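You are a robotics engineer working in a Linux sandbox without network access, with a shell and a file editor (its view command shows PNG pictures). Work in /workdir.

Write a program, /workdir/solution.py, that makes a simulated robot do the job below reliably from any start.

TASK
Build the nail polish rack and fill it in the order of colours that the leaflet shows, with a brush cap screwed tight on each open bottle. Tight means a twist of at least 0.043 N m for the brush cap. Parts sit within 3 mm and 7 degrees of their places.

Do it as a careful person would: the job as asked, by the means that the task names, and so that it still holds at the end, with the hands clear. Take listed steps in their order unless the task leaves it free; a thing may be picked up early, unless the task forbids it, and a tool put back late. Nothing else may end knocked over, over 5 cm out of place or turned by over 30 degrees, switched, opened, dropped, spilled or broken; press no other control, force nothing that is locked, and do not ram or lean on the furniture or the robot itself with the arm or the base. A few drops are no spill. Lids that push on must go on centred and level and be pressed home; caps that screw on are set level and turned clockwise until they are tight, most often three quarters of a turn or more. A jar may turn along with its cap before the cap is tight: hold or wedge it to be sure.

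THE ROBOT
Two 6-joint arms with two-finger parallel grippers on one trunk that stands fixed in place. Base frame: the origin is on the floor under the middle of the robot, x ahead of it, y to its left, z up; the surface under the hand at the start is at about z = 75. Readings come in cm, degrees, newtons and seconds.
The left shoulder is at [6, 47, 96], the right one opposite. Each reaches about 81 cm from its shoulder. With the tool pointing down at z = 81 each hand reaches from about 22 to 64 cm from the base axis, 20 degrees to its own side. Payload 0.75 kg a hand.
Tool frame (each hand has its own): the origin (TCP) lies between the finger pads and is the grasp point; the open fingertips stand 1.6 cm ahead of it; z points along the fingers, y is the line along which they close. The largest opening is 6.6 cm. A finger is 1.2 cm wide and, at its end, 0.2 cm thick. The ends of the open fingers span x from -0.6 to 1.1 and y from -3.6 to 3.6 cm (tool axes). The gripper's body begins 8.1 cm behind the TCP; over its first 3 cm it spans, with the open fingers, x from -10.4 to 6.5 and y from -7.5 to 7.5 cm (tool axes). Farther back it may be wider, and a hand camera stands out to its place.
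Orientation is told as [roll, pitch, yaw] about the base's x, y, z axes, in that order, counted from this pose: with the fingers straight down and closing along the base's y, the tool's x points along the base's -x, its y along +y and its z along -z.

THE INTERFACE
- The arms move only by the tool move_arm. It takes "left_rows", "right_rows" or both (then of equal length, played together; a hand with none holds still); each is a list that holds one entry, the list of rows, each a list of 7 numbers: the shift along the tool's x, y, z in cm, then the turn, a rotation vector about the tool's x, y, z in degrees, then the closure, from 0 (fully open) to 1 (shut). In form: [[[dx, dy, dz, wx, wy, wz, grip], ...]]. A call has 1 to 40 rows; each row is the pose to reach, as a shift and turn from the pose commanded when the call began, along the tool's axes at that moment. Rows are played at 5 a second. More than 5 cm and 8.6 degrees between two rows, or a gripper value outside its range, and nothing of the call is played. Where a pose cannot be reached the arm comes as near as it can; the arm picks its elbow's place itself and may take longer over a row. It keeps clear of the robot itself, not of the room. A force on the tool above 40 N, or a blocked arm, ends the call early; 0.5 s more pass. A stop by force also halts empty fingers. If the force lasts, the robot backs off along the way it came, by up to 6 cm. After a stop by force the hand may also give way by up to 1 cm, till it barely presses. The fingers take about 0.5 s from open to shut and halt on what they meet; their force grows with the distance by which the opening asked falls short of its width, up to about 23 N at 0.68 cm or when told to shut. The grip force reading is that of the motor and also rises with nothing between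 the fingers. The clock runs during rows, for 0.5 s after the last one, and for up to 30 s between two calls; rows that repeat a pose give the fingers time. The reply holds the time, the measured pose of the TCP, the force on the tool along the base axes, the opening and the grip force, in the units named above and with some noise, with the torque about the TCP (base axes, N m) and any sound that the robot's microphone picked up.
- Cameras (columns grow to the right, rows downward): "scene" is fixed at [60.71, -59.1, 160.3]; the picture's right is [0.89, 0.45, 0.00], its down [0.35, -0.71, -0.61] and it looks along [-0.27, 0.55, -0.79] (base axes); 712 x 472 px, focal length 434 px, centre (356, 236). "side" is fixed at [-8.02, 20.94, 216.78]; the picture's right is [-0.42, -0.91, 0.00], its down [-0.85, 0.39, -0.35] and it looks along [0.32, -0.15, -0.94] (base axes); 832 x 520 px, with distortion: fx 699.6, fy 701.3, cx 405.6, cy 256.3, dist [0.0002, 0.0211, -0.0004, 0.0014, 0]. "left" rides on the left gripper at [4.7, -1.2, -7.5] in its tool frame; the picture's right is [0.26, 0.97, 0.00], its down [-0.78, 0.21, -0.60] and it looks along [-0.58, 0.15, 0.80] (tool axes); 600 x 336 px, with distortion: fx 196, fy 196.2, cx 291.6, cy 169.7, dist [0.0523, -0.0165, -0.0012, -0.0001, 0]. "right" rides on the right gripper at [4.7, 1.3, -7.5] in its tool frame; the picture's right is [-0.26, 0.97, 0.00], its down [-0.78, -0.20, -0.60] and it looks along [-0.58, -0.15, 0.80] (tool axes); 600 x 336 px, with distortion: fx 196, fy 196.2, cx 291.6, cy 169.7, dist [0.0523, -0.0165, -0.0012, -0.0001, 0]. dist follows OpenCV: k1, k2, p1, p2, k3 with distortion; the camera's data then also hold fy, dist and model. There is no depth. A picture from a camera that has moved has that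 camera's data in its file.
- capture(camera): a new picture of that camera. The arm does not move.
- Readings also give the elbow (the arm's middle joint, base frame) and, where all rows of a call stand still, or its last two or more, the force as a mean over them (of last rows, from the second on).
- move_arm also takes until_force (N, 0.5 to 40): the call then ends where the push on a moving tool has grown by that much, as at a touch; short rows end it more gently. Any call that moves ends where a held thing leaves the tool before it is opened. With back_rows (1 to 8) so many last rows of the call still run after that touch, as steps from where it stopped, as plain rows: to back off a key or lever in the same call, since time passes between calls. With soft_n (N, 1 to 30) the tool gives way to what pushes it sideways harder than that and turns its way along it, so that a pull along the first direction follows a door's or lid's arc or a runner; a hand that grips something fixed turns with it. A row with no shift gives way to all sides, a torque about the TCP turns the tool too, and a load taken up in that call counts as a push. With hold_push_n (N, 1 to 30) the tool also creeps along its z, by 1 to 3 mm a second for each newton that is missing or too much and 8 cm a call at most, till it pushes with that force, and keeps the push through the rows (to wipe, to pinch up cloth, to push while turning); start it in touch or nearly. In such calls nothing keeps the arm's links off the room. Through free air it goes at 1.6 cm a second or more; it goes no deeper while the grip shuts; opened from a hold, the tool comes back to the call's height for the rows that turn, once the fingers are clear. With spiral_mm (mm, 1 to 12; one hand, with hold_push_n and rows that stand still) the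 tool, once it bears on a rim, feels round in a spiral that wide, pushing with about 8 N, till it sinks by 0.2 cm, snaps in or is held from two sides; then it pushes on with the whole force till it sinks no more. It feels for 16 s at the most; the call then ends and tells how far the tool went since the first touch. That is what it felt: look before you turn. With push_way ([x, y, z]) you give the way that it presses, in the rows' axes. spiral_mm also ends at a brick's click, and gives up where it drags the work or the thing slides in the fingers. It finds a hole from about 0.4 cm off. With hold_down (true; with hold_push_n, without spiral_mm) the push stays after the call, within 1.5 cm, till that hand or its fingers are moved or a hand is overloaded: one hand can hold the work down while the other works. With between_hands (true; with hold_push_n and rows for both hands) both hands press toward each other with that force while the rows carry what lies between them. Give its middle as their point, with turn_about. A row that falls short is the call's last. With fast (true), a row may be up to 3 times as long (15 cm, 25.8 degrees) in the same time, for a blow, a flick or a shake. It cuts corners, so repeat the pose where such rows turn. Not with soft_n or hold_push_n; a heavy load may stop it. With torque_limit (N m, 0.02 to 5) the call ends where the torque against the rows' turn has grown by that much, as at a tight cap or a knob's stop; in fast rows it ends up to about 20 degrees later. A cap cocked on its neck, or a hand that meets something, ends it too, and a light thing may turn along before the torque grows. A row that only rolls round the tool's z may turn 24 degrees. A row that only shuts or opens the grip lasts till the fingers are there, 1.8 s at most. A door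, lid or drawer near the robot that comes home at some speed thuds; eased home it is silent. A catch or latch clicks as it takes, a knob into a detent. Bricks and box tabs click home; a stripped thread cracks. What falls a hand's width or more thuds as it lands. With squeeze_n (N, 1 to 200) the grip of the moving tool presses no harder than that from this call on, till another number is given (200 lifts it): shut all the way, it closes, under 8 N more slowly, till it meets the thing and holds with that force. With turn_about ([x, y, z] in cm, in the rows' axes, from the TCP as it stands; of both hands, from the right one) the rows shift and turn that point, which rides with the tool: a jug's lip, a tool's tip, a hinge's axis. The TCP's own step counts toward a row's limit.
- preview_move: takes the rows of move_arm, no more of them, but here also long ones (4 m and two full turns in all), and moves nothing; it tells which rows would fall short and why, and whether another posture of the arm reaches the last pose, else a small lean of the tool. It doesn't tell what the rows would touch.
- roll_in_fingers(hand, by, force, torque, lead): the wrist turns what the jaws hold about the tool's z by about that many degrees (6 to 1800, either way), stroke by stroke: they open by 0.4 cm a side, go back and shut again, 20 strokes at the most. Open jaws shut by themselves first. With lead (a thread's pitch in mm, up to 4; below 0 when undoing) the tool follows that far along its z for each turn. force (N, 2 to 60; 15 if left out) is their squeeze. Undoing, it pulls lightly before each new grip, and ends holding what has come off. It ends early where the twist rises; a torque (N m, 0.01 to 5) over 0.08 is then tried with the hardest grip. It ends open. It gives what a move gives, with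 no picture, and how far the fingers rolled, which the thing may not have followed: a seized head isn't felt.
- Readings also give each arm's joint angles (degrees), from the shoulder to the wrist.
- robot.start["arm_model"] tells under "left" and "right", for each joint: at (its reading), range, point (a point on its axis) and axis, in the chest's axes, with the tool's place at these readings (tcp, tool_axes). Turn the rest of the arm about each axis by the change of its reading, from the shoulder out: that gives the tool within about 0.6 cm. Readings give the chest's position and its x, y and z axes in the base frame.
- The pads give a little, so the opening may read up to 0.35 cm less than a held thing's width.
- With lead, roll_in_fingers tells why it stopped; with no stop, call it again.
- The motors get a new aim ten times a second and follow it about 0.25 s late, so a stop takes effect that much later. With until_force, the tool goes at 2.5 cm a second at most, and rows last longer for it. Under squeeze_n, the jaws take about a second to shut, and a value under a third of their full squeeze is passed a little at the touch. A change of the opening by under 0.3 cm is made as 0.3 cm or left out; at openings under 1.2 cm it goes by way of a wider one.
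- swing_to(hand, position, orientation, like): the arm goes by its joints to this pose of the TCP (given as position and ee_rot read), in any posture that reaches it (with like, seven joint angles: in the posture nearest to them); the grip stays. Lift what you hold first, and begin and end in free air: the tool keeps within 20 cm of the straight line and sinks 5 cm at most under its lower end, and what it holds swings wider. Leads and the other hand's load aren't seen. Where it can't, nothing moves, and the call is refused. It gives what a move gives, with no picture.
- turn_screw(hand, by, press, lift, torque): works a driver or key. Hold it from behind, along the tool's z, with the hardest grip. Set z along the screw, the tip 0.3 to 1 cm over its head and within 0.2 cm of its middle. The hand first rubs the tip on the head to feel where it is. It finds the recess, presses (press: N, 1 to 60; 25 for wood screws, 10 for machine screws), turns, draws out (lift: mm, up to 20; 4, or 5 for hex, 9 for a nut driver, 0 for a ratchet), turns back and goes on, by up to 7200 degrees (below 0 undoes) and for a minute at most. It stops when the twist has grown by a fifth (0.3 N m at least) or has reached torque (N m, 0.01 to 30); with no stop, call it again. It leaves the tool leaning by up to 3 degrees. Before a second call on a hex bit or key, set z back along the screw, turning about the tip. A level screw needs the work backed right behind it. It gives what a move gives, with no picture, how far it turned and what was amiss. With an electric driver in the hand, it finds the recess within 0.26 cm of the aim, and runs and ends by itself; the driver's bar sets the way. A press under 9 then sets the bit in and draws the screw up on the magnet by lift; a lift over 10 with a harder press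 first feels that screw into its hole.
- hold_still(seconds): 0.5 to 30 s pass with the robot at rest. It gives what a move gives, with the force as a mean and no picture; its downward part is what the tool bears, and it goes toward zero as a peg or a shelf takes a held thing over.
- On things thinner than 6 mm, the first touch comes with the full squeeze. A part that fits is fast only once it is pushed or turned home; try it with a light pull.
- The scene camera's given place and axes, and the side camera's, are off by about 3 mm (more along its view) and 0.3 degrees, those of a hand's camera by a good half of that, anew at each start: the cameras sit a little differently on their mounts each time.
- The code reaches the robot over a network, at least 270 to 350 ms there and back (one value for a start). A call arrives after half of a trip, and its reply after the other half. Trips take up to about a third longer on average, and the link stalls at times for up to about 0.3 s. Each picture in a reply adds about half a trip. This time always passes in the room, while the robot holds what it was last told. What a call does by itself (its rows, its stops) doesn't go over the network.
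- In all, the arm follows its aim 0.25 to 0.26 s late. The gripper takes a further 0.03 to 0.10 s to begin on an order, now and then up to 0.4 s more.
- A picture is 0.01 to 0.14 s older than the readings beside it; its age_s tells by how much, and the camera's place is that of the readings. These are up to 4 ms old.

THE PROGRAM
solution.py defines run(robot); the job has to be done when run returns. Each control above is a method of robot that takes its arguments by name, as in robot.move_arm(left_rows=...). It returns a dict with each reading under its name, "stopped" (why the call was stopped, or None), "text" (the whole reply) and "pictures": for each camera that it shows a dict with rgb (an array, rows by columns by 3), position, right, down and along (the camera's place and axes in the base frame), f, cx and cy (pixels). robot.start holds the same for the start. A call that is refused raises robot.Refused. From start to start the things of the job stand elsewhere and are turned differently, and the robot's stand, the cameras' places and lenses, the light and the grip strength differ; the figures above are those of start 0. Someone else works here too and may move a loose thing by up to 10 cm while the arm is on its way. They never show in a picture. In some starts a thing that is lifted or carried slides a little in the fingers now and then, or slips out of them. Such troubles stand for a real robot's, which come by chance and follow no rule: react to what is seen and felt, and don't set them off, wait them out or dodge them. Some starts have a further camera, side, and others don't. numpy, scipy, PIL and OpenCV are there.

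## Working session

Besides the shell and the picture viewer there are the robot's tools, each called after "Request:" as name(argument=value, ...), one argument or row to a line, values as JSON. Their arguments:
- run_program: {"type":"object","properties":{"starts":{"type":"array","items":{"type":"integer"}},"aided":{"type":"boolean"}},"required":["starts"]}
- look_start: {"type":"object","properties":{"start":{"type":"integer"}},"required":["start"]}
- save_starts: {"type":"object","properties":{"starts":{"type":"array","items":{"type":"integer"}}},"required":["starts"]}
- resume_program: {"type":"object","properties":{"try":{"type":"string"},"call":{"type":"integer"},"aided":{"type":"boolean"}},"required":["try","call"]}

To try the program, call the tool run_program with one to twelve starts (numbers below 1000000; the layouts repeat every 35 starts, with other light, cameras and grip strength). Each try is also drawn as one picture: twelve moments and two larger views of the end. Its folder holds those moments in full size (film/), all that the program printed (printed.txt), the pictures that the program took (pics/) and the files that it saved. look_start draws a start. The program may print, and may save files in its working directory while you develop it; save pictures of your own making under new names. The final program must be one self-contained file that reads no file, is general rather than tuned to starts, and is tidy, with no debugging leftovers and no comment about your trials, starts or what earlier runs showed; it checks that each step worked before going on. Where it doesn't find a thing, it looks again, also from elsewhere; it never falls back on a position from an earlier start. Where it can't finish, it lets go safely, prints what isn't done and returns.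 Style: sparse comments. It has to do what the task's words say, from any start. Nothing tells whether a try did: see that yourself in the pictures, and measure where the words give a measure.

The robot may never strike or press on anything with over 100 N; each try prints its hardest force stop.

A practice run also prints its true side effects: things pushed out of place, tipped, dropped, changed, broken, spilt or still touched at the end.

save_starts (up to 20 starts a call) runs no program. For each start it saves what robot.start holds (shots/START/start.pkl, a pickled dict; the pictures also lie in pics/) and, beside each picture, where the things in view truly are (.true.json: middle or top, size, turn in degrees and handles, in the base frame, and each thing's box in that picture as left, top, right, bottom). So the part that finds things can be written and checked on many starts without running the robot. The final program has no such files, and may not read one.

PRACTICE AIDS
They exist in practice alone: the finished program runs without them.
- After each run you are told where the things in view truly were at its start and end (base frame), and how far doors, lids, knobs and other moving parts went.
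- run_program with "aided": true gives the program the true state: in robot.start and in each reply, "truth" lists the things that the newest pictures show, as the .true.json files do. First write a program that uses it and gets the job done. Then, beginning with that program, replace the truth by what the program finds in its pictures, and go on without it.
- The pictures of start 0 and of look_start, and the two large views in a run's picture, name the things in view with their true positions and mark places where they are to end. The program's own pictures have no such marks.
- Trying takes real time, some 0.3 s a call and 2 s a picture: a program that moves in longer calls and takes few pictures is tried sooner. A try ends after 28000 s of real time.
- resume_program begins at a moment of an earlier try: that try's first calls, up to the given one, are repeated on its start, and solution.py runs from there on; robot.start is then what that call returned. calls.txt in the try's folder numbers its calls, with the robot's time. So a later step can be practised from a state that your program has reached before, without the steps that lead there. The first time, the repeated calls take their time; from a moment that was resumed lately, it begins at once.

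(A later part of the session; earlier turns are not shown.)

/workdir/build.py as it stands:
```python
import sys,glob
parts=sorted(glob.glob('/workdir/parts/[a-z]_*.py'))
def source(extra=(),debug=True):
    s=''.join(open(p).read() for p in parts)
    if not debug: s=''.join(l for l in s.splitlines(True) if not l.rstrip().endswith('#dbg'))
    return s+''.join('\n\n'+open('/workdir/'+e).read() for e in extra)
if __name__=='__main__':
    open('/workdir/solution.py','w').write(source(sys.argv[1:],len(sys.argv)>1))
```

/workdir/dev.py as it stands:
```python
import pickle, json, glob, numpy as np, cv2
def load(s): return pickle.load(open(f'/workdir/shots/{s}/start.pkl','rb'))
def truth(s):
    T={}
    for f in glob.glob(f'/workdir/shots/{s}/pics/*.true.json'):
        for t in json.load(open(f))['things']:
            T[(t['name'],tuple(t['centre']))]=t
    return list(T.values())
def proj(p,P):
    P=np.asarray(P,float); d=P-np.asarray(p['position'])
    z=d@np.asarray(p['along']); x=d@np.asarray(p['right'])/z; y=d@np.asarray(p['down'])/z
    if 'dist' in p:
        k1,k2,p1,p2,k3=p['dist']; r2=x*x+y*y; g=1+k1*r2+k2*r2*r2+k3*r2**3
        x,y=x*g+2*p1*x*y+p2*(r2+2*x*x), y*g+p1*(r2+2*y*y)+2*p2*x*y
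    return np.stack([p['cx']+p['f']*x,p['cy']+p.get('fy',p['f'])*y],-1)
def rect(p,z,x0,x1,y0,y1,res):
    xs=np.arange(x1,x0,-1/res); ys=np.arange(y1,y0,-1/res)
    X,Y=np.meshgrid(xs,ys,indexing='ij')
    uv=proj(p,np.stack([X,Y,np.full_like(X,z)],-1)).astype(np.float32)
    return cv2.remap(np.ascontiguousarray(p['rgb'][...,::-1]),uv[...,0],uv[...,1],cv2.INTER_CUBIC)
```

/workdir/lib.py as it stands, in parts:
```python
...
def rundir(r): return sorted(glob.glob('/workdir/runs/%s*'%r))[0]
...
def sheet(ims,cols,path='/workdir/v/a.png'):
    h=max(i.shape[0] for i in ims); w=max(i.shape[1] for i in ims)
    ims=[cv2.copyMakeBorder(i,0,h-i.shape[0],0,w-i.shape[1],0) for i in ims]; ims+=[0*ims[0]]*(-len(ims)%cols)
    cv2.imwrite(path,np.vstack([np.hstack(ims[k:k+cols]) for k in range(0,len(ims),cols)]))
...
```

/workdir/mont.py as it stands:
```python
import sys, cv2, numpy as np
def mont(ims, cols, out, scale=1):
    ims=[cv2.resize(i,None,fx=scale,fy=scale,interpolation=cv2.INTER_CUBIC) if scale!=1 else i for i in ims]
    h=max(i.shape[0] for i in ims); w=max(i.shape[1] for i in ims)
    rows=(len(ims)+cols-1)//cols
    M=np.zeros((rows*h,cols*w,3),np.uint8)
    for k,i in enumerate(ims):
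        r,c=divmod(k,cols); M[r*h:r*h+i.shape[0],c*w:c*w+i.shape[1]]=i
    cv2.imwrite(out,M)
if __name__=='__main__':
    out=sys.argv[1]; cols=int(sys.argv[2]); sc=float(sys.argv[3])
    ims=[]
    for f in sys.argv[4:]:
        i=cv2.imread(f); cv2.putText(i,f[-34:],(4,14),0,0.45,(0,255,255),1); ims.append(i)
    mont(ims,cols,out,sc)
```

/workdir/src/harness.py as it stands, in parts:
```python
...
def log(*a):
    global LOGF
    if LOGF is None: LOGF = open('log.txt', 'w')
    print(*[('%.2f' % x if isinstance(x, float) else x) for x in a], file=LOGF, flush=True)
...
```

View /workdir/runs/040_start19/film.png

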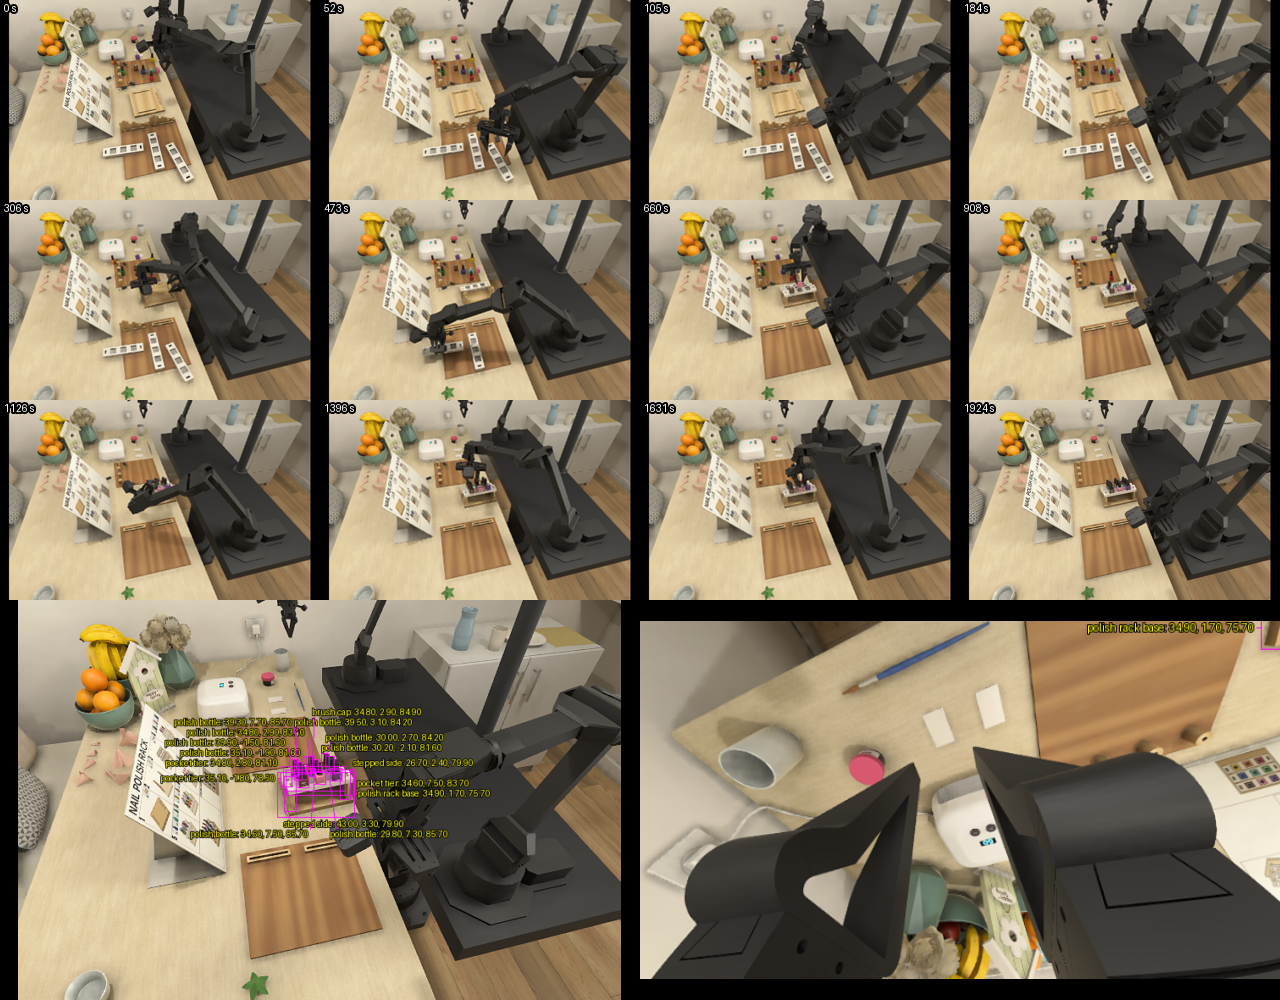

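```bash
cd /workdir; ./lg 040_start19 'LEG|END|TROUBLE|site|dragged|stroke|== ck.*(surv|screw)' 170 | grep -v '== ck.* stroke'
```

```text
== ck 72 surveyed t=184 cpu=19
site 124.68 3.15 (array([34.96, 1.54]), 90.0, 'left', [])
dragged [.07 -.06 . ] -.48
== ck 90 dragged t=224 cpu=20
site .13 .13 None
LEG side left .05 .05 True w .60 tilts 7.38 7.50 [.6 2.4 .6 1.8]
END side [-.06 .11 .06] .80 TRUE [-.03 .07 .05] tilt .0
LEG side left .00 .00 True w .60 tilts .16 .01 [.6 2.4 .6 1.8]
END side [.02 -.01 -. ] .57 TRUE [-.05 -.07 .05] tilt .0
LEG tier left .08 .08 True w 4.20 tilts 7.50 7.51 [.35 5.4 .6 5.4 ]
END tier [.11 -.1 .06] .51 TRUE [.12 -.1 .05] tilt .0
LEG tier left .00 .00 True w 4.20 tilts .23 .03 [.43 6. .6 5.4 ]
END tier [-.07 -.07 .04] .40 TRUE [-.04 -.1 .05] tilt .0
LEG tier left .00 .00 True w 4.20 tilts .44 .04 [.41 6. .6 5.4 ]
END tier [.04 -.12 .03] .44 TRUE [.01 -.09 .05] tilt .0
LEG brown bottle right .59 .59 True w 2.70 tilts 21.94 22.86 [.6 4.5 .43 3.9 ]
END brown bottle [-.08 .04 .08] .84 TRUE [-.08 -.14 .05] tilt .0
LEG pink bottle right .34 .34 True w 2.70 tilts 14.97 15.36 [.6 4.5 .35 3.4 ]
END pink bottle [-.03 .06 .06] 1.23 TRUE [-.09 -.09 .05] tilt .0
LEG purple bottle right .22 .22 True w 2.70 tilts 13.30 7.71 [.6 4.5 .35 3.4 ]
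END purple bottle [-.11 -.11 -.01] .44 TRUE [-.2 -.14 .05] tilt .0
LEG blue bottle right .27 .27 True w 2.70 tilts 7.48 7.57 [.6 4.5 .51 3.9 ]
END blue bottle [.01 .03 -.05] .79 TRUE [-.03 -.15 . ] tilt .0
LEG teal bottle right 1.56 1.56 True w 2.70 tilts 38.50 37.57 [.45 4.5 .29 3.4 ]
END teal bottle [-.02 -.11 -.06] .54 TRUE [-.04 -.2 .05] tilt .0
LEG green bottle right .10 .10 True w 2.70 tilts .18 .07 [.6 4.5 .39 3.9 ]
END green bottle [-.07 -.04 -.04] 1.31 TRUE [-.04 -.05 -. ] tilt .0
LEG yellow bottle right .12 .12 True w 2.70 tilts .35 .21 [.6 4.5 .57 3.9 ]
END yellow bottle [.05 .13 -.04] 1.23 TRUE [.02 .14 . ] tilt .0
LEG orange bottle right .80 .80 True w 1.70 tilts .16 .14 [.49 3.5 .6 2.9 ]
END orange bottle [-.04 . -.29] 1.11 TRUE [.02 -.1 . ] tilt .0
LEG red bottle right .80 .80 True w 1.70 tilts .47 .11 [.6 3.5 .43 2.9 ]
END red bottle [-.04 -.09 -.1 ] 1.38 TRUE [-.09 -.05 . ] tilt .0
LEG cap right 3.73 3.73 True w 1.70 tilts 31.36 59.75 [.15 2.5 .6 2.9 ]
END cap [.06 .11 -.1 ] 1.53 TRUE [.06 -.04 -.02] tilt .0
stroke teal bottle False .55 .31 [.06 .03 4.05] .88
stroke teal bottle False .31 .03 [.02 .04 3.77] .52
stroke teal bottle True .03 -.04 [.01 .07 3.72] .24
== ck 570 screwed t=1236 cpu=41
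LEG cap right 4.85 4.85 True w 1.70 tilts 31.29 60.91 [.13 3.5 .5 2.9 ]
END cap [.15 -.25 -.11] 2.83 unseen
stroke brown bottle False .55 .26 [.01 -.01 3.98] 1.57
stroke brown bottle False .26 -.01 [-.02 -.02 3.72] 2.70
stroke brown bottle True .00 -.01 [.01 -.09 3.72] 2.45
== ck 635 screwed t=1419 cpu=51
LEG cap right .60 5.93 False w 1.70 tilts 1.80 .00 [.54 3.5 .49 2.9 ]
END cap [-.28 -.05 -.2 ] .67 unseen
LEG cap right 2.78 2.78 True w 1.70 tilts 53.13 37.47 [.19 2.9 .45 2.9 ]
END cap [.03 -.26 -. ] 2.25 unseen
stroke pink bottle False .67 .29 [. -.02 3.95] 1.97
stroke pink bottle False .29 -.03 [.03 -.03 3.64] 1.27
stroke pink bottle True .00 .03 [-.03 -. 3.7 ] .38
== ck 747 screwed t=1693 cpu=61
LEG cap right 1.15 6.44 False w 1.70 tilts 21.54 22.50 [.32 3.5 .31 2.4 ]
END cap [.09 -.18 -.27] 3.11 unseen
LEG cap right 2.73 2.73 True w 1.70 tilts 47.88 44.57 [.27 2.9 .6 2.9 ]
END cap [-.07 .05 .07] 1.63 unseen
stroke purple bottle False .66 .24 [-.01 -.02 3.98] 1.65
stroke purple bottle False .24 -.04 [-.01 .05 3.7 ] 1.50
stroke purple bottle True .00 -.03 [.02 . 3.72] .19
== ck 837 screwed t=1919 cpu=67
```

```bash
cd /workdir && ./lg 040_start15 'LEG|END|TROUBLE|site|dragged|stroke|== ck.*(surv|screw)' 130 | grep -v '== ck.* stroke' | head -70; tail -22 runs/040_start15/log.txt
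```

```text
== ck 71 surveyed t=164 cpu=18
site 122.68 3.11 (array([34.57, 1.21]), 80.0, 'right', [])
TROUBLE the base is not between the fingers
site 122.41 3.11 (array([34.57, 1.21]), 80.0, 'right', [])
dragged [.33 .38 -.02] -3.37
== ck 116 dragged t=266 cpu=21
site .14 .14 None
LEG side left .09 .09 True w .60 tilts 7.33 7.50 [.6 2.4 .6 1.8]
END side [-. -.03 .03] .40 TRUE [.01 .01 .05] tilt .0
LEG side left .00 .00 True w .60 tilts .19 .03 [.6 2.4 .6 1.8]
END side [. -.02 .02] .27 TRUE [-.01 -.09 .05] tilt .0
LEG tier left .04 .04 True w 4.20 tilts .28 .03 [.37 6. .6 5.4 ]
END tier [.02 -.35 .08] .53 unseen
LEG tier left .01 .01 True w 4.20 tilts .57 .04 [.37 6. .6 5.4 ]
END tier [.01 .09 -.04] .34 TRUE [-.05 .11 .05] tilt .0
LEG tier left .10 .10 True w 4.20 tilts 4.20 7.48 [.32 5.4 .6 5.4 ]
END tier [.11 -.08 . ] .42 TRUE [.08 -.06 .05] tilt .0
LEG brown bottle right .58 .58 True w 2.70 tilts 21.93 22.91 [.6 4.5 .43 3.9 ]
END brown bottle [-.17 -.01 -.19] 1.06 TRUE [-.08 -.07 .05] tilt .0
LEG pink bottle right .35 .35 True w 2.70 tilts 15.15 15.24 [.6 4.5 .35 3.4 ]
END pink bottle [.07 -.03 -.01] .65 TRUE [-.02 -.16 .05] tilt .0
LEG purple bottle right .30 .30 True w 2.70 tilts 14.55 14.84 [.6 4.5 .43 3.9 ]
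END purple bottle [-.05 -.05 .01] .67 TRUE [-.05 -.04 .05] tilt .0
LEG blue bottle right .19 .19 True w 2.70 tilts 7.01 7.72 [.6 4.5 .51 3.9 ]
END blue bottle [-.04 -.09 .04] .72 TRUE [-.11 -.11 . ] tilt .0
LEG teal bottle left 2.58 2.58 True w 1.20 tilts 16.17 .22 [.6 3. .6 2.4]
TROUBLE the teal bottle is not between the fingers
LEG teal bottle left 2.58 2.58 True w 1.20 tilts 16.15 .22 [.6 3. .6 2.4]
END teal bottle [-.04 .05 -.17] .69 TRUE [-.15 .11 .05] tilt .0
LEG green bottle right .10 .10 True w 2.70 tilts .43 .18 [.6 4.5 .42 3.9 ]
END green bottle [.01 -.03 -.06] 1.32 TRUE [-.18 .02 . ] tilt .0
LEG yellow bottle right .46 .46 True w 2.70 tilts 7.24 12.65 [.6 4.5 .5 3.9]
TROUBLE the yellow bottle does not go in
LEG yellow bottle right .46 .46 True w 2.70 tilts 7.42 12.62 [.6 4.5 .5 3.9]
TROUBLE the yellow bottle does not go in
LEG yellow bottle right .46 .46 True w 2.70 tilts 6.71 12.64 [.6 4.5 .5 3.9]
TROUBLE the yellow bottle does not go in
LEG yellow bottle right .47 .47 True w 2.70 tilts 7.53 12.67 [.6 4.5 .5 3.9]
TROUBLE the yellow bottle does not go in
LEG yellow bottle right .46 .46 True w 2.70 tilts 6.26 12.69 [.6 4.5 .5 3.9]
END yellow bottle [-.08 -.07 .01] 1.18 TRUE [-.34 -.14 -1.6 ] tilt .0
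LEG orange bottle right .88 .88 True w 1.70 tilts .21 10.04 [.6 3.5 .6 2.9]
END orange bottle [-.04 -.08 -.01] .77 TRUE [-.07 .37 -1.6 ] tilt .0
LEG red bottle right .86 .86 True w 1.70 tilts .69 10.04 [.6 3.5 .42 2.9 ]
END red bottle [.4 -.1 -.17] .49 TRUE [.89 .59 -1.4 ] tilt 8.0
LEG cap right 2.84 2.84 True w 1.70 tilts 52.00 37.39 [.18 2.9 .6 2.9 ]
END cap [-.06 -.08 .33] 5.47 unseen
stroke teal bottle False .96 .49 [-.01 .05 4.34] .97
stroke teal bottle False .49 .01 [.03 -.03 3.87] 1.36
stroke teal bottle True .01 -.09 [.03 .01 3.75] .92
== ck 1045 screwed t=2088 cpu=60
LEG cap right 2.97 2.97 True w 1.70 tilts 39.17 51.50 [.26 3.5 .6 2.9 ]
END cap [-.19 -.1 .1 ] 1.48 unseen
stroke brown bottle False .69 .23 [-.04 .08 4.03] 2.36
stroke brown bottle False .23 -.12 [-.02 .02 3.68] .13
stroke brown bottle True .00 -.09 [.05 -.02 3.7 ] .99
== ck 1110 screwed t=2259 cpu=63
LEG cap right 3.90 3.90 True w 1.70 tilts 46.05 44.91 [.18 2.9 .4 2.9 ]
END cap [.12 -.03 .04] .96 unseen
stroke pink bottle False .72 .41 [-.03 .03 4.14] 1.05
stroke pink bottle False .41 .11 [-.04 .02 3.84] .88
stroke pink bottle True .11 -.05 [-. -.01 3.68] 1.12
== ck 1174 screwed t=2423 cpu=65
LEG cap right 4.19 4.19 True w 1.70 tilts 46.36 44.46 [.21 3.5 .4 2.9 ]
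END cap [.25 -.1 .22] .82 unseen
TROUBLE the cap is not between the fingers
    self.recover(trouble)
    ~~~~~~~~~~~~^^^^^^^^^
  File "solution.py", line 2500, in recover
    seek(world, trouble.thing, trouble.near)
    ~~~~^^^^^^^^^^^^^^^^^^^^^^^^^^^^^^^^^^^^
  File "solution.py", line 2139, in seek
    if find(world, thing, views, near, reach + farther):
       ~~~~^^^^^^^^^^^^^^^^^^^^^^^^^^^^^^^^^^^^^^^^^^^^
  File "solution.py", line 2120, in find
    found = find_small(world, thing, views, patch(near, both(reach), both(reach), 0.4, TABLE + 1.9))
  File "solution.py", line 1566, in find_small
    best = max(best, pin_down(world, thing, views, near, stand), key=lambda b: b[0])
                     ~~~~~~~~^^^^^^^^^^^^^^^^^^^^^^^^^^^^^^^^^^
  File "solution.py", line 1541, in pin_down
    found.append((hunt.score_of(stand), stand, hunt))
                  ~~~~~~~~~~~~~^^^^^^^
  File "solution.py", line 1510, in score_of
    return self.score(T[None, :3, :3], apply(T, self.middle)[None])[0]
           ~~~~~~~~~~~~~~~~~~~~~~~~~~~~~~~~~~~~~~~~~~~~~~~~~~~~~~~~^^^
TypeError: 'float' object is not subscriptable

== ck 1228 failed t=2544 cpu=68
```

View /workdir/runs/040_start15/film.png

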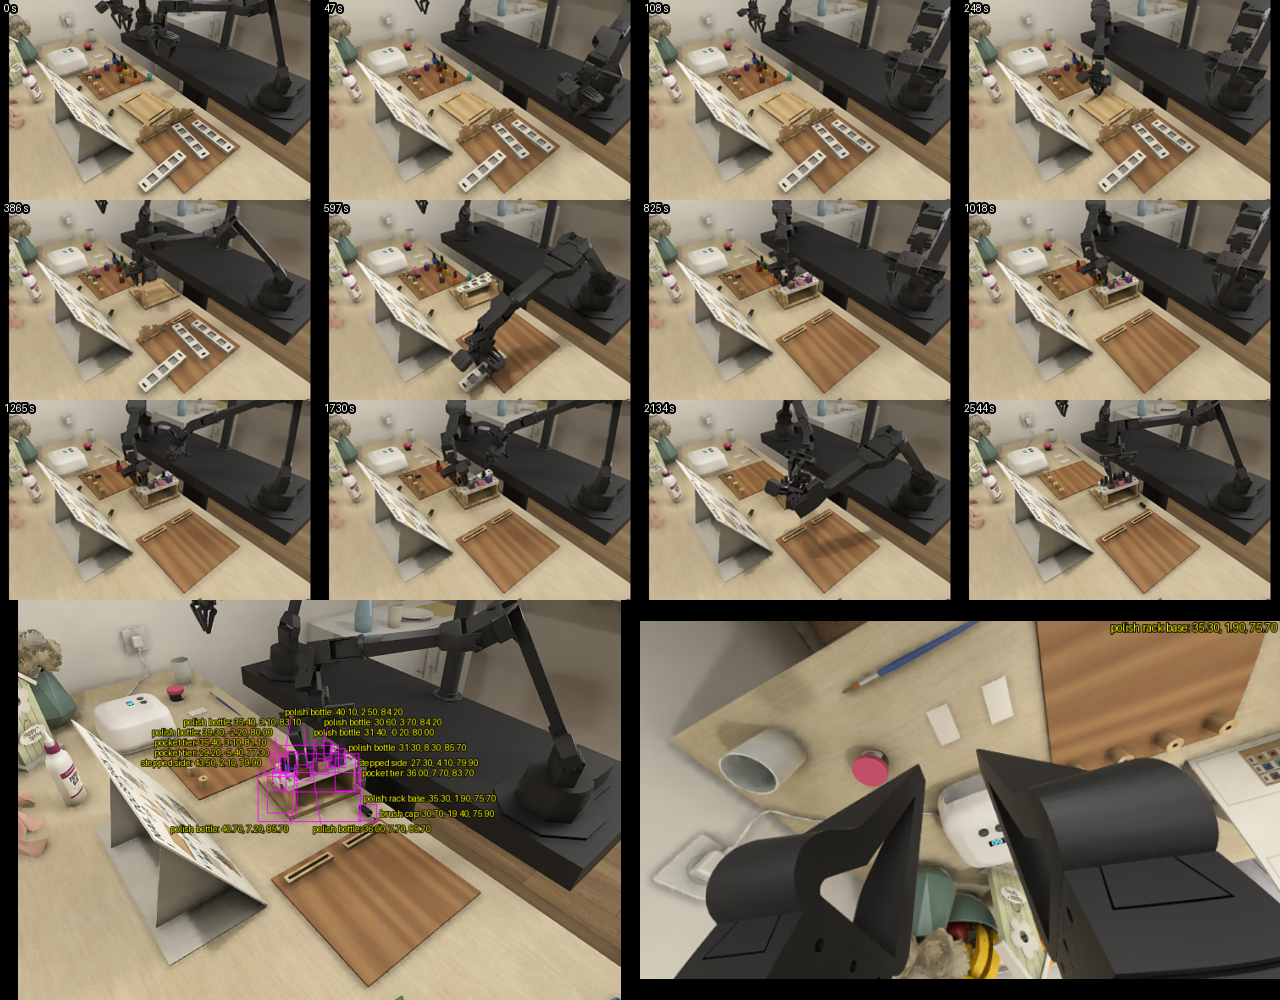

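```bash
cd /workdir && grep -n "LEG tier" runs/040_start15/log.txt | head -3; awk '/LEG tier/{n++} n==1' runs/040_start15/log.txt | sed -E 's/  */ /g' | cut -c1-140 | grep -vE '^ (tray|base) .*[0-9] $' | head -70;  awk '/LEG tier/{n++} n==2' runs/040_start15/log.txt | sed -E 's/  */ /g' | cut -c1-140 | grep -vE '^ (tray|base|side) .*[0-9] $' | head -30; ls runs/040_start15/film | head -20
```

```text
327:LEG tier left 0.04 0.04  True w 4.20 tilts 0.28 0.03 [0.37 6.   0.6  5.4 ]
371:LEG tier left 0.01 0.01  True w 4.20 tilts 0.57 0.04 [0.37 6.   0.6  5.4 ]
423:LEG tier left 0.10 0.10  True w 4.20 tilts 4.20 7.48 [0.32 5.4  0.6  5.4 ]
LEG tier left 0.04 0.04 True w 4.20 tilts 0.28 0.03 [0.37 6. 0.6 5.4 ]
 side b0.3 n43 s0.78 x1 
 side b0.3 n64 s0.71 x0 
 tier b1.2 n152 s0.47 x25 NO
 side b0.4 n19 s0.81 x0 
 tier b2.0 n150 s0.56 x21 
at grasp [-0. -0.07 -0.07] F [ 3. -0. 5.] w 6.00
 side b0.4 n12 s0.92 x1 
 tier b3.1 n139 s0.49 x1 NO
in hand [ 0.07 0. -0.07 -0. 0.18 -0. ] [0.12 0.03 0.12 1.2 2.57 1.2 ] 4.14
 tier b3.2 n139 s0.51 x1 
 side b0.3 n14 s0.79 x1 
 side b0.6 n56 s0.81 x1 
 tier b0.9 n247 s0.49 x2 NO
hover [-0.03 0.07 1.82] [0.05 0.03 0.05 0.79 0.63 0.17]
near [-0.06 0.01 1.61]
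press 0.90 0 0.15 [-0.04 -0.06 0.94] F [-6. 9. 4.] w 4.16
press 0.54 1.00 0.00 [-0.11 -0.08 0.61] F [-9. 16. 4.] w 4.16
press 0.21 1.00 0.00 [-0.03 -0.17 0.39] F [-8. 13. 3.] w 4.14
press -0.01 1.00 0.00 [-0.08 -0.25 0.06] F [-11. 20. 3.] w 4.16
press -0.15 1.00 0.00 [-0.04 -0.22 0.02] F [-8. 16. 3.] w 4.16
 side b0.5 n56 s0.80 x1 
 tier b2.2 n251 s0.25 x9 NO
sunk [ 0.01 -0.35 0.07] 0.52 0.14
 side b0.2 n28 s0.80 x1 
 side b0.4 n62 s0.78 x1 
 tier b2.2 n294 s0.31 x2 NO
 tier b2.2 n294 s0.31 x2 NO
END tier [ 0.02 -0.35 0.08] 0.53 unseen
== ck 241 carried tier t=520 cpu=26
LEG tier left 0.01 0.01 True w 4.20 tilts 0.57 0.04 [0.37 6. 0.6 5.4 ]
 tier b1.8 n93 s0.21 x2 NO
 tier b1.2 n152 s0.99 x2 
 tier b1.5 n150 s0.92 x1 
at grasp [-0.06 0.04 -0.07] F [ 1. -1. 4.] w 5.96
 tier b3.1 n139 s0.86 x1 
in hand [ 0.02 0. -0.07 0.49 -0.12 -0.15] [0.02 0.02 0.03 0.47 0.17 0.13] 4.12
 tier b2.4 n59 s0.45 x13 NO
 tier b0.9 n139 s0.87 x1 
 tier b4.2 n268 s0.46 x32 NO
 tier b0.9 n275 s0.85 x1 
hover [0.01 0.2 2.07] [0.03 0.03 0.02 0.19 0.11 0.1 ]
near [-0.06 0.02 1.61]
press 0.90 0 0.15 [-0.03 0.08 0.86] F [-2. 3. 2.] w 4.12
press 0.46 1.00 0.00 [-0.03 0.11 0.48] F [ 2. -3. 4.] w 4.12
press 0.08 1.00 0.00 [-0.08 0.07 0.01] F [ 4. -4. 4.] w 4.12
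 tier b4.2 n282 s0.43 x40 NO
 tier b2.3 n281 s0.92 x6 
sunk [-0.03 0.1 -0.01] 0.22 -0.00
 tier b2.0 n320 s0.99 x4 
 tier b4.2 n341 s0.42 x32 NO
 tier b0.4 n322 s0.99 x3 
END tier [ 0.01 0.09 -0.04] 0.34 TRUE [-0.05 0.11 0.05] tilt 0.0
== ck 270 carried tier t=576 cpu=28
00_0s.png
01_47s.png
02_108s.png
03_248s.png
04_386s.png
05_597s.png
06_825s.png
07_1018s.png
08_1265s.png
09_1730s.png
10_2134s.png
11_2544s.png
```

```bash
cd /workdir && grep -E "== ck" runs/040_start15/log.txt | head -5; sed -n 196,216p runs/040_start15/calls.txt | cut -c1-120; ls runs/040_start15/pics | grep png | awk -F_ '$1>=190 && $1<=225' | tr '\n' ' '; du -sh runs/040_start15; df -h /workdir | tail -1
```

```text
== ck 71 surveyed t=164 cpu=18
== ck 116 dragged t=266 cpu=21
== ck 176 carried side t=377 cpu=23
== ck 208 carried side t=447 cpu=24
== ck 241 carried tier t=520 cpu=26
196 429.1 s move_arm
197 430.5 s move_arm
198 431.9 s move_arm
199 433.3 s move_arm
200 437.5 s move_arm
201 439.1 s move_arm
202 440.6 s move_arm
203 440.8 s capture
204 441.3 s capture
205 444.1 s move_arm
206 447.1 s move_arm
207 447.4 s capture
208 447.8 s capture
209 457.0 s move_arm
210 464.4 s move_arm
211 465.8 s move_arm
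212 472.7 s move_arm
213 473.0 s capture
214 475.4 s move_arm
215 475.7 s capture
216 477.9 s move_arm
191_left.png 192_right.png 195_left.png 196_right.png 205_left.png 206_right.png 209_left.png 210_right.png 215_left.png 217_left.png 222_left.png 224_left.png 485M	runs/040_start15
/dev/vda        252G  4.9G   77G   6% /
```

```bash
cd /workdir && du -sh runs/040_start15/* | sort -h | tail -3; python3 mont.py v/a.png 3 0.8 runs/040_start15/pics/{209_left,215_left,222_left}.png; python3 - <<'EOF'
import json,glob
for n in (209,210,215,217):
    for f in glob.glob('/workdir/runs/040_start15/pics/%d_*'%n):
        if f.endswith('json'): 
            d=json.load(open(f)); print(f[-22:], list(d)[:12] if isinstance(d,dict) else len(d))
EOF
```

```text
9.8M	runs/040_start15/ck_1011.pkl
97M	runs/040_start15/pics
157M	runs/040_start15/ck_0071.pkl
t15/pics/209_left.json ['position', 'right', 'down', 'along', 'f', 'cx', 'cy', 'fy', 'dist', 'model', 'age_s']
15/pics/210_right.json ['position', 'right', 'down', 'along', 'f', 'cx', 'cy', 'fy', 'dist', 'model', 'age_s']
t15/pics/215_left.json ['position', 'right', 'down', 'along', 'f', 'cx', 'cy', 'fy', 'dist', 'model', 'age_s']
t15/pics/217_left.json ['position', 'right', 'down', 'along', 'f', 'cx', 'cy', 'fy', 'dist', 'model', 'age_s']
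```

View /workdir/v/a.png

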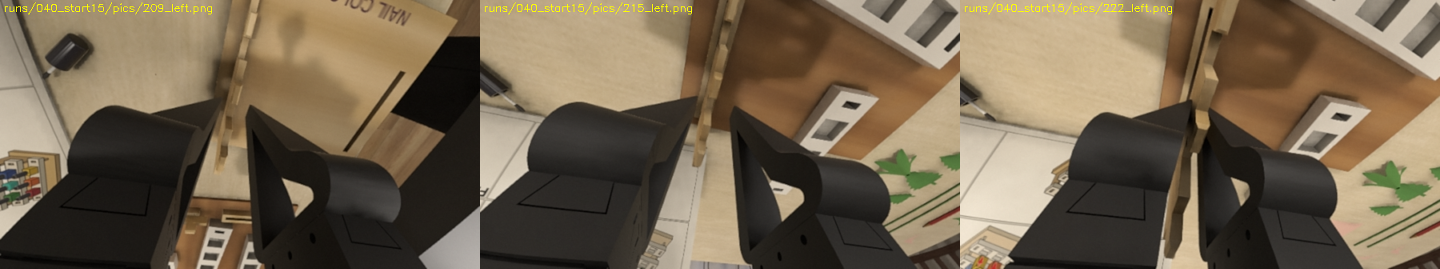

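```bash
cd /workdir && cat >> lib.py <<'EOF'
def shots_of(r):
    """call number -> picture path"""
    d=rundir(r); caps=[int(l.split()[0]) for l in open(d+'/calls.txt') if 'capture' in l]
    pics=sorted((int(os.path.basename(f).split('_')[0]),f) for f in glob.glob(d+'/pics/*.png')); pics=[f for k,f in pics if k>0]
    return dict(zip(caps[::-1],pics[::-1]))
EOF
cat > v/sh.py <<'EOF'
# ./py v/sh.py RUN from to [cols scale]
from lib import *
S=shots_of(sys.argv[1]); a,b=int(sys.argv[2]),int(sys.argv[3]); cols=int(sys.argv[4]) if len(sys.argv)>4 else 3; k=float(sys.argv[5]) if len(sys.argv)>5 else .8
ims=[]
for n in sorted(S):
    if a<=n<=b:
        im=cv2.imread(S[n]); im=np.uint8(255*(im/255.)**.75); im=cv2.resize(im,None,fx=k,fy=k,interpolation=cv2.INTER_AREA if k<1 else cv2.INTER_CUBIC); cv2.putText(im,'%d %s'%(n,os.path.basename(S[n])),(3,14),0,.5,(0,255,255),1); ims.append(im)
sheet(ims,cols); print(len(ims))
EOF
grep -c capture runs/040_start15/calls.txt; ls runs/040_start15/pics/*.png | wc -l; ./py v/sh.py 040_start15 212 241
```

```text
369
373
10
```

View /workdir/v/a.png

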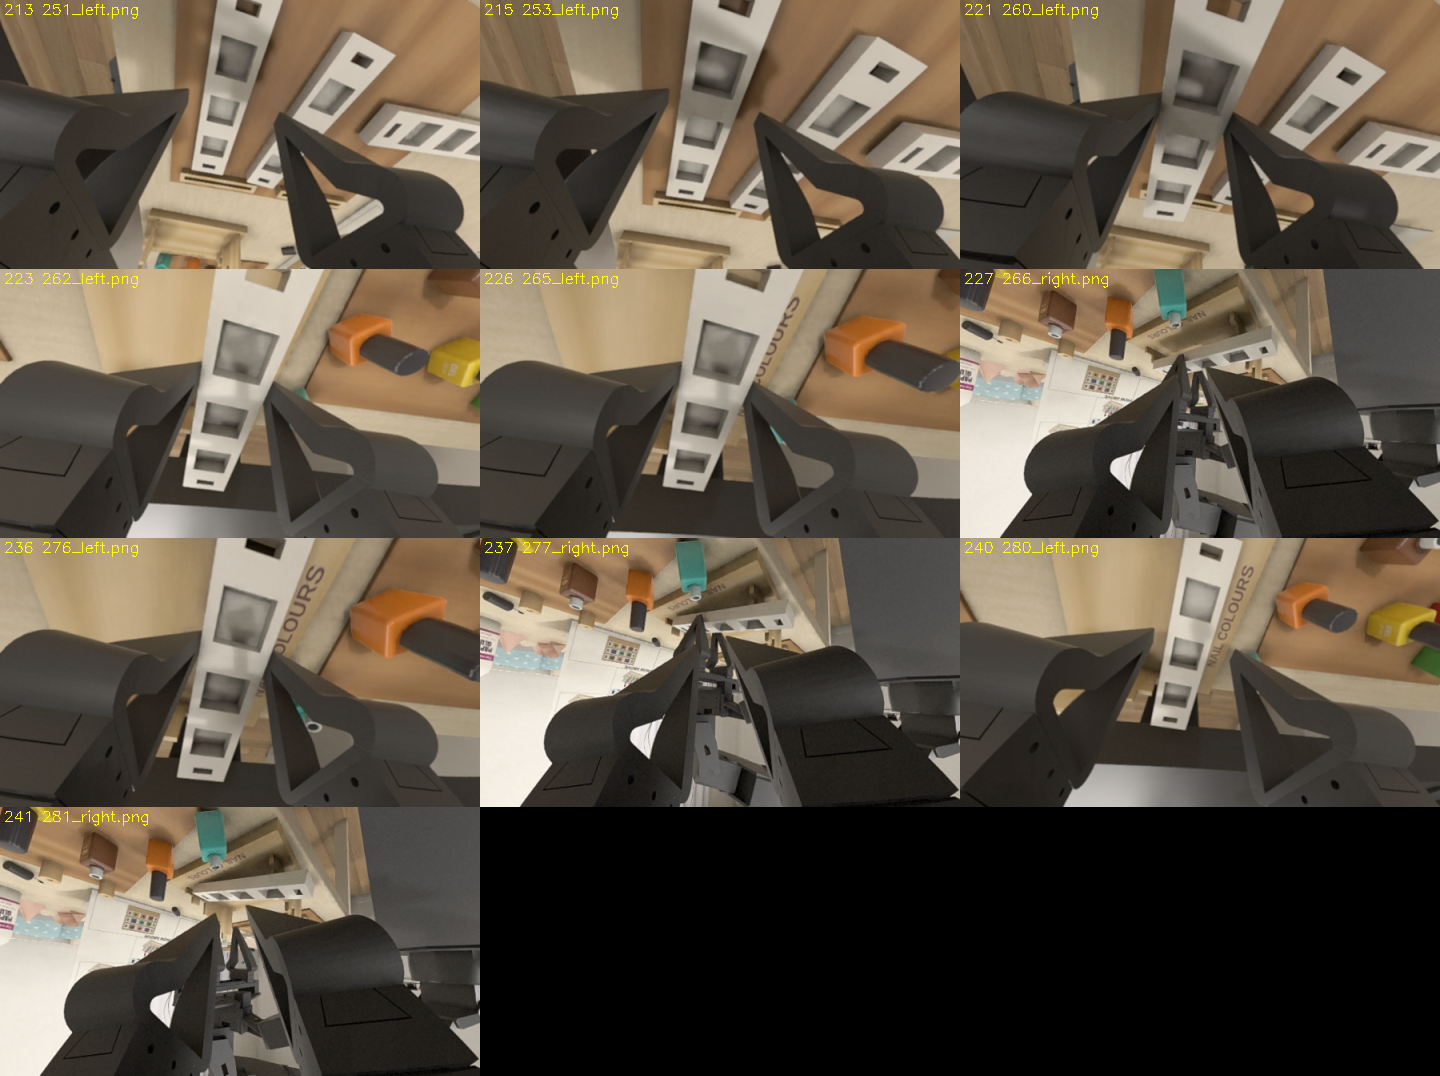

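```bash
cd /workdir && cat > v/st.py <<'EOF'
import sys,re,glob,collections,numpy as np
for pat in sys.argv[1:]:
  S=collections.defaultdict(list)
  for f in glob.glob('runs/%s*/log.txt'%pat):
    on=False
    for l in open(f):
        on|='surveyed' in l
        m=re.match(r'\s+(?:\w+ )?(\w+) b([\d.]+) n(\d+) s([\d.]+) x(\d+)',l)
        if m and on: S[m[1]].append([float(x) for x in m.groups()[1:]])
  for k,v in S.items():
    v=np.array(v); print(pat,k,len(v),'support',np.percentile(v[:,2],[0,1,5,25,50]).round(2),'surprise',np.percentile(v[:,3],[50,90,99,100]).round(0),'blur',np.percentile(v[:,0],[50,90,100]))
EOF
python3 v/st.py 040_start19; cat parts/e_vision.py | sed -n 95,257p
```

```text
040_start19 base 95 support [0.35 0.48 0.54 0.66 0.8 ] surprise [ 1.  7. 17. 22.] blur [ 0.7  1.2 11.8]
040_start19 tray 183 support [0.5  0.75 0.83 0.94 0.98] surprise [ 1.  4. 11. 17.] blur [0.7 0.9 2. ]
040_start19 side 94 support [0.36 0.38 0.46 0.64 0.74] surprise [ 1.  5. 19. 26.] blur [0.6  1.74 8.  ]
040_start19 tier 260 support [0.01 0.36 0.52 0.74 0.84] surprise [ 3.  7. 26. 53.] blur [0.5 0.9 3.3]
040_start19 bottle 92 support [0.17 0.23 0.4  0.63 0.74] surprise [ 2.  6. 15. 37.] blur [1.1 2.9 4.8]
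040_start19 cap 59 support [0.3  0.33 0.53 0.64 0.72] surprise [ 1.  8. 21. 21.] blur [1.8  3.02 3.5 ]
        def make():
            light = cv2.GaussianBlur(np.log(self.rgb.mean(2, dtype=np.float32) + 15), (0, 0), 1.6)
            return np.dstack(np.gradient(light)[::-1]) * self.clear[..., None]
        return self.kept('slopes', make)


class Sight:
    """The edges of a shape that one view should show, with the shape at the pose seen (in the camera's axes)."""

    def __init__(self, view, edges, seen, blockers=None):
        self.view, self.seen = view, seen
        eye = inv(seen)[:3, 3]
        ray = unit(edges[:, :3] - eye)
        face, other = -dots(edges[:, 6:9], ray), -dots(edges[:, 9:12], ray)
        outline = (face * other < 0) | (face == other)
        crease = ~outline & (face > 0.05) & (other > 0) & (edges[:, 13] != 0)
        out = unit(cross(edges[:, 3:6], ray))
        out *= np.sign(dots(out, edges[:, 9:12] + edges[:, 6:9] * np.where(outline, 1, -1)[:, None]))[:, None]
        points = edges[:, :3] + edges[:, 12:13] * out
        inside = apply(seen, points)
        uv = view.pixels(inside)
        stretch = np.linalg.norm(view.pixels(apply(seen, points + 0.1 * edges[:, 3:6])) - uv, axis=1)
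        keep = (outline | crease) & (inside[:, 2] > 1.5) & view.shows(uv) & (np.abs(dots(edges[:, 3:6], ray)) < 0.97)
        keep &= np.hypot(inside[:, 0], inside[:, 1]) < 1.8 * inside[:, 2]
        if blockers is not None and keep.any():
            T = view.T @ seen
            keep[keep] = ~blockers.hide(view.T[:3, 3], apply(T, points[keep]))
        self.points, self.along, self.out = points[keep], edges[keep, 3:6], out[keep]
        self.sense = np.where(outline, edges[:, 14], edges[:, 13])[keep]
        self.paint = edges[keep, 15].astype(int)
        self.share = np.clip(stretch[keep], 0.15, 1)
        self.count = len(self.points)

    def lay(self, error):
        """Pixels, outward normals and how a change of pose moves each point along its normal."""
        seen = self.seen @ twist(error)
        uv = self.view.pixels(apply(seen, self.points))
        along = unit(self.view.pixels(apply(seen, self.points + 0.02 * self.along)) - uv)
        normal = along[:, ::-1] * (1, -1)
        scale = dots(self.view.pixels(apply(seen, self.points + 0.02 * self.out)) - uv, normal) / 0.02
        J = np.abs(scale)[:, None] * np.hstack([self.out, cross(self.points, self.out) * RAD])
        return uv, normal * np.sign(scale)[:, None], J

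    def scores(self, errors, most=70):
        """Rough fit of many guesses at once."""
        k = np.unique(np.linspace(0, self.count - 1, most).astype(int))
        normal = self.lay(np.zeros(6))[1][k]
        moved = self.points[k] + errors[:, None, :3] + cross(errors[:, None, 3:] * RAD, self.points[k])
        uv = self.view.pixels(apply(self.seen, moved))
        rise = dots(self.view.sample(self.view.slopes(), uv), normal)
        rise = np.where(self.sense[k] == EITHER, np.abs(rise), -rise * self.sense[k])
        return (np.clip(rise / 0.05, -0.3, 1) * self.view.shows(uv)).mean(1) * self.share.sum()

    def measure(self, error, reach, likeness=None):
        """Offset (pixels) of the nearest fitting edge from each point, its weight, and the Jacobian."""
        view = self.view
        uv, normal, J = self.lay(error)
        steps = np.arange(-reach - 2, reach + 2.01, 0.5)
        line = uv[:, None] + steps[:, None] * normal[:, None]
        aside = (normal[:, ::-1] * (0.8, -0.8))[:, None]
        colours = (view.sample(view.image, line + aside) + view.sample(view.image, line - aside)) / 2
        change = colours[:, 3:-1] - colours[:, 1:-3]
        size = np.sqrt(dots(change, change))
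        darker = -change.sum(2) * self.sense[:, None] > 0
        strength = size * (darker | (self.sense[:, None] == EITHER)) / (colours[:, 2:-2].sum(2) / 3 + 25)
        strength *= view.shows(line[:, 2:-2])
        if self.paint.any():
            like = likeness(colours / view.arm.white, self.paint)
            like = np.pad(like, ((0, 0), (2, 2)), 'edge')
            inner, outer = np.maximum(like[:, :-8], like[:, 2:-6]), np.minimum(like[:, 8:], like[:, 6:-2])
            drop = np.clip((inner - outer) * 2.5, 0.05, 1) * np.clip(inner * 2, 0.05, 1)
            strength = np.where(self.paint[:, None] > 0, np.minimum(strength * 2, 0.25) * drop, strength)
        steps = steps[2:-2]
        peak = (size[:, 1:-1] >= size[:, :-2]) & (size[:, 1:-1] > size[:, 2:])
        merit = peak * np.minimum(strength[:, 1:-1], 0.2) * np.exp(-(steps[1:-1] / reach) ** 2)
        i, k = np.arange(self.count), merit.argmax(1) + 1
        a, b, c = size[i, k - 1], size[i, k], size[i, k + 1]
        offset = steps[k] + np.clip(0.25 * (a - c) / np.minimum(a - 2 * b + c, -1e-6), -0.25, 0.25)
        weight = (merit[i, k - 1] > 0) * np.clip((strength[i, k] - 0.02) / 0.06, 0, 1)
        return offset, weight * self.share, J


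class Match:
    """Fit of one shape to several views at once. prior is the covariance of its pose errors in all views."""

    def __init__(self, sights, prior, likeness=None):
        self.sights, self.prior, self.likeness = sights, prior, likeness
        self.stiff = np.linalg.inv(prior)
        self.total = sum(s.share.sum() for s in sights)
        self.blur = max(np.sqrt(dots(J @ prior[6 * i:6 * i + 6, 6 * i:6 * i + 6], J).mean())
                        for i, J in enumerate(s.lay(np.zeros(6))[2] for s in sights))
        self.error, self.information, self.support, self.merit = None, None, 0.0, -np.inf

    def guesses(self, count=3):
        random = np.random.default_rng(1)
        root = np.linalg.cholesky(self.prior)
        tries = random.standard_normal((int(np.clip(12 * self.blur ** 2, 150, 1500)), len(root))) * 1.2
        for width in (0.45, 0.25, 0.12, 0):
            errors = tries @ root.T
            score = sum(s.scores(errors[:, 6 * i:6 * i + 6]) for i, s in enumerate(self.sights))
            best = tries[np.argsort(0.002 * self.total * dots(tries, tries) - score)[:10]]
            tries = np.vstack([best, np.repeat(best, 25, 0) + width * random.standard_normal((250, len(root)))])
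        picked = []
        for guess in best:
            if all(norm(guess - other) > 0.6 for other in picked):
                picked.append(guess)
        return [root @ guess for guess in picked[:count]]

    def refine(self, error, reaches):
        size = len(error)
        for reach in reaches:
            found = [s.measure(error[6 * i:6 * i + 6], reach, self.likeness) for i, s in enumerate(self.sights)]
            step, information, pull = np.zeros(size), np.zeros((size, size)), np.zeros(size)
            for scale in np.geomspace(reach * 0.7, max(0.6, reach * 0.25), 3):
                for i, (offset, weight, J) in enumerate(found):
                    k = slice(6 * i, 6 * i + 6)
                    w = weight / (1 + ((offset - J @ step[k]) / scale) ** 2) ** 2 / 0.5 ** 2
                    information[k, k], pull[k] = J.T @ (w[:, None] * J), J.T @ (w * offset)
                step = np.linalg.solve(information + self.stiff, pull - self.stiff @ error)
            error = error + step
        hits = sum((np.minimum(2 * weight, s.share) * (np.abs(offset - J @ step[6 * i:6 * i + 6]) < 0.9)).sum()
                   for i, (s, (offset, weight, J)) in enumerate(zip(self.sights, found)))
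        surprise = error @ self.stiff @ error
        merit = hits / self.total - 0.002 * surprise
        if merit > self.merit:
            self.error, self.information, self.merit = error, information, merit
            self.support, self.surprise = hits / self.total, surprise

    def run(self):
        self.refine(np.zeros(len(self.prior)), (np.clip(round(2 * self.blur), 3, 7), 3, 2))
        if self.blur > 2.2 and self.merit < 0.9:
            for guess in self.guesses():
                self.refine(guess, (4, 3, 2))
        return self


def fit(known, frame_of, edges, views, blockers=None, likeness=None, floor=(0.008, 0.08)):
    """Match the edges of something with a pose and a Jacobian; None where too little of it is in view."""
    T, J = frame_of.T, frame_of.jacobian()
    sights = [Sight(v, edges, inv(v.T) @ T, blockers and blockers(v)) for v in views]
    sights = [s for s in sights if s.count >= 8]
    if not sights:
        return None
    B = np.vstack([adjoint(inv(T)) @ (J - s.view.jacobian()) for s in sights])
    prior = B @ known.P @ B.T
    for i, s in enumerate(sights):
        A = adjoint(inv(s.seen)) * s.view.slack()
        prior[6 * i:6 * i + 6, 6 * i:6 * i + 6] += A @ A.T + np.diag(np.repeat(floor, 3) ** 2)
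    match = Match(sights, prior, likeness).run()
    match.B, match.frame_of = B, frame_of
    return match


def believe(known, match):
    """Take a match into the filter."""
    gain = known.P @ match.B.T @ match.stiff
    wanted = [s.seen @ twist(e) for s, e in zip(match.sights, match.error.reshape(-1, 6))]
    known.x += gain @ match.error
    if np.abs(match.error).max() > 1:
        left = np.concatenate([untwist(inv(match.frame_of.T) @ s.view.T @ w) for s, w in zip(match.sights, wanted)])
        known.x += gain @ (left - match.error + match.B @ gain @ match.error)
    known.P -= gain @ (match.prior - np.linalg.inv(match.information + match.stiff)) @ gain.T
    known.P[:] = (known.P + known.P.T) / 2
```

```bash
cd /workdir && ./lg 040_start15 'at grasp|TROUBLE|LEG teal|stopped' 110 | grep -B1 -E "between" ; awk '/LEG cap/{n++} n==4' runs/040_start15/log.txt | sed -E 's/  */ /g' | cut -c1-140 | grep -vE '^ (tray|base|side|tier) .*[0-9]( NO)? ?$' | head -60
```

```text
at grasp [.19 .26 .74] F [-9. -13. 12.] w 2.00
TROUBLE the base is not between the fingers
--
at grasp [.08 .07 -.12] F [2. -4. 5.] w 3.00
TROUBLE the teal bottle is not between the fingers
--
at grasp [-.07 . -.03] F [-3. -3. 5.] w 3.46
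TROUBLE the cap is not between the fingers
LEG cap right 4.19 4.19 True w 1.70 tilts 46.36 44.46 [0.21 3.5 0.4 2.9 ]
 cap b3.4 n63 s0.88 x1 
 cap b1.3 n61 s0.85 x4 
at grasp [-0.07 0. -0.03] F [-3. -3. 5.] w 3.46
 cap b3.0 n18 s0.67 x5 
in hand [-0.14 0.01 0.09 0.02 4.33 0.2 ] [0.05 0.02 0.11 0.54 0.98 1.69] 1.66
 cap b0.9 n16 s0.65 x1 
 purple bottle b0.6 n12 s0.25 x0 NO
 cap b0.9 n64 s0.32 x1 NO
 purple bottle b0.6 n52 s0.71 x0 
hover [-0.05 -0.07 3.4 ] [0.08 0.05 0.12 0.63 1.12 1.77]
near [0.04 0.01 3.25]
press 2.32 0 0.00 [0.06 0.03 2.48] F [3. 2. 4.] w 1.66
press 2.28 1.50 0.20 [ 0.04 -0.23 1.96] F [ -8. -11. 0.] w 1.66
near [-0.18 0.12 1.1 ]
press -0.08 0 0.00 [0.08 0.19 0.28] F [ 0. -0. 12.] w 1.66
press 0.08 1.50 0.20 [0.15 0.04 0.29] F [-1. -2. 9.] w 1.66
press 0.09 2.50 0.20 [ 0.25 -0.12 0.24] F [ 4. 5. 14.] w 1.66
 cap b2.0 n51 s0.19 x11 NO
 purple bottle b0.4 n38 s0.52 x27 
sunk [ 0.26 -0.11 0.22] 0.79 0.22
 #1205 right hand out of reach, approached as far as the arm can: row 1 (row 1: the arm can't take that pose from this posture; short by 0.0
 #1205 heard: thud
 cap b2.1 n68 s0.19 x1 NO
END cap [ 0.25 -0.1 0.22] 0.82 unseen
== ck 1208 carried cap t=2496 cpu=67
 purple bottle b0.5 n20 s0.59 x5 
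 cap b2.6 n44 s0.00 x0 NO
twister [ 0.09 0.02 -0.06] 0.89
TROUBLE the cap is not between the fingers
Traceback (most recent call last):
 File "solution.py", line 2485, in persist
 return step(*args)
 File "solution.py", line 2623, in close
 screw(self.world, cap, bottle)
 ~~~~~^^^^^^^^^^^^^^^^^^^^^^^^^
 File "solution.py", line 2447, in screw
 hand.grip(-ROLL_LIMIT, gap)
 ~~~~~~~~~^^^^^^^^^^^^^^^^^^
 File "solution.py", line 2416, in grip
 raise Lost(self.cap, 'is not between the fingers')
<run_path>.Lost: the cap is not between the fingers

During handling of the above exception, another exception occurred:

Traceback (most recent call last):
 File "solution.py", line 2703, in run
 job.do(); print('DONE'); log('DONE', job.world.robot.time)
 ~~~~~~^^
 File "solution.py", line 2631, in do
 self.build()
 ~~~~~~~~~~^^
 File "solution.py", line 2618, in build
 self.persist(self.close, bottle)
 ~~~~~~~~~~~~^^^^^^^^^^^^^^^^^^^^
 File "solution.py", line 2490, in persist
 self.recover(trouble)
 ~~~~~~~~~~~~^^^^^^^^^
 File "solution.py", line 2500, in recover
 seek(world, trouble.thing, trouble.near)
```

```bash
cd /workdir && cat > v/sh.py <<'EOF'
# ./py v/sh.py RUN from to [cols scale [x0 x1 y0 y1]]
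from lib import *
S=shots_of(sys.argv[1]); a,b=int(sys.argv[2]),int(sys.argv[3]); cols=int(sys.argv[4]) if len(sys.argv)>4 else 3; k=float(sys.argv[5]) if len(sys.argv)>5 else .8
box=[int(x) for x in sys.argv[6:10]]
ims=[]
for n in sorted(S):
    if a<=n<=b:
        im=cv2.imread(S[n]); im=im[box[2]:box[3],box[0]:box[1]] if box else im
        im=np.uint8(255*(im/255.)**.7); im=cv2.resize(im,None,fx=k,fy=k,interpolation=cv2.INTER_AREA if k<1 else cv2.INTER_CUBIC); cv2.putText(im,'%d %s'%(n,os.path.basename(S[n]).split('_')[1][0]),(3,14),0,.5,(0,255,255),1); ims.append(im)
sheet(ims,cols); print(len(ims))
EOF
./py v/sh.py 040_start15 1183 1208 4 1.25 150 450 20 240; grep -c "out of reach" runs/040_start1*/log.txt; grep -h "out of reach" runs/040_start1*/log.txt | cut -c1-330 | head -5; grep -h heard runs/040_start1*/log.txt
```

```text
8
runs/040_start15/log.txt:1
runs/040_start19/log.txt:0
   #1205 right hand out of reach, approached as far as the arm can: row 1 (row 1: the arm can't take that pose from this posture; short by 0.0 cm and 3.0 degrees)
   #1205 heard: thud
```

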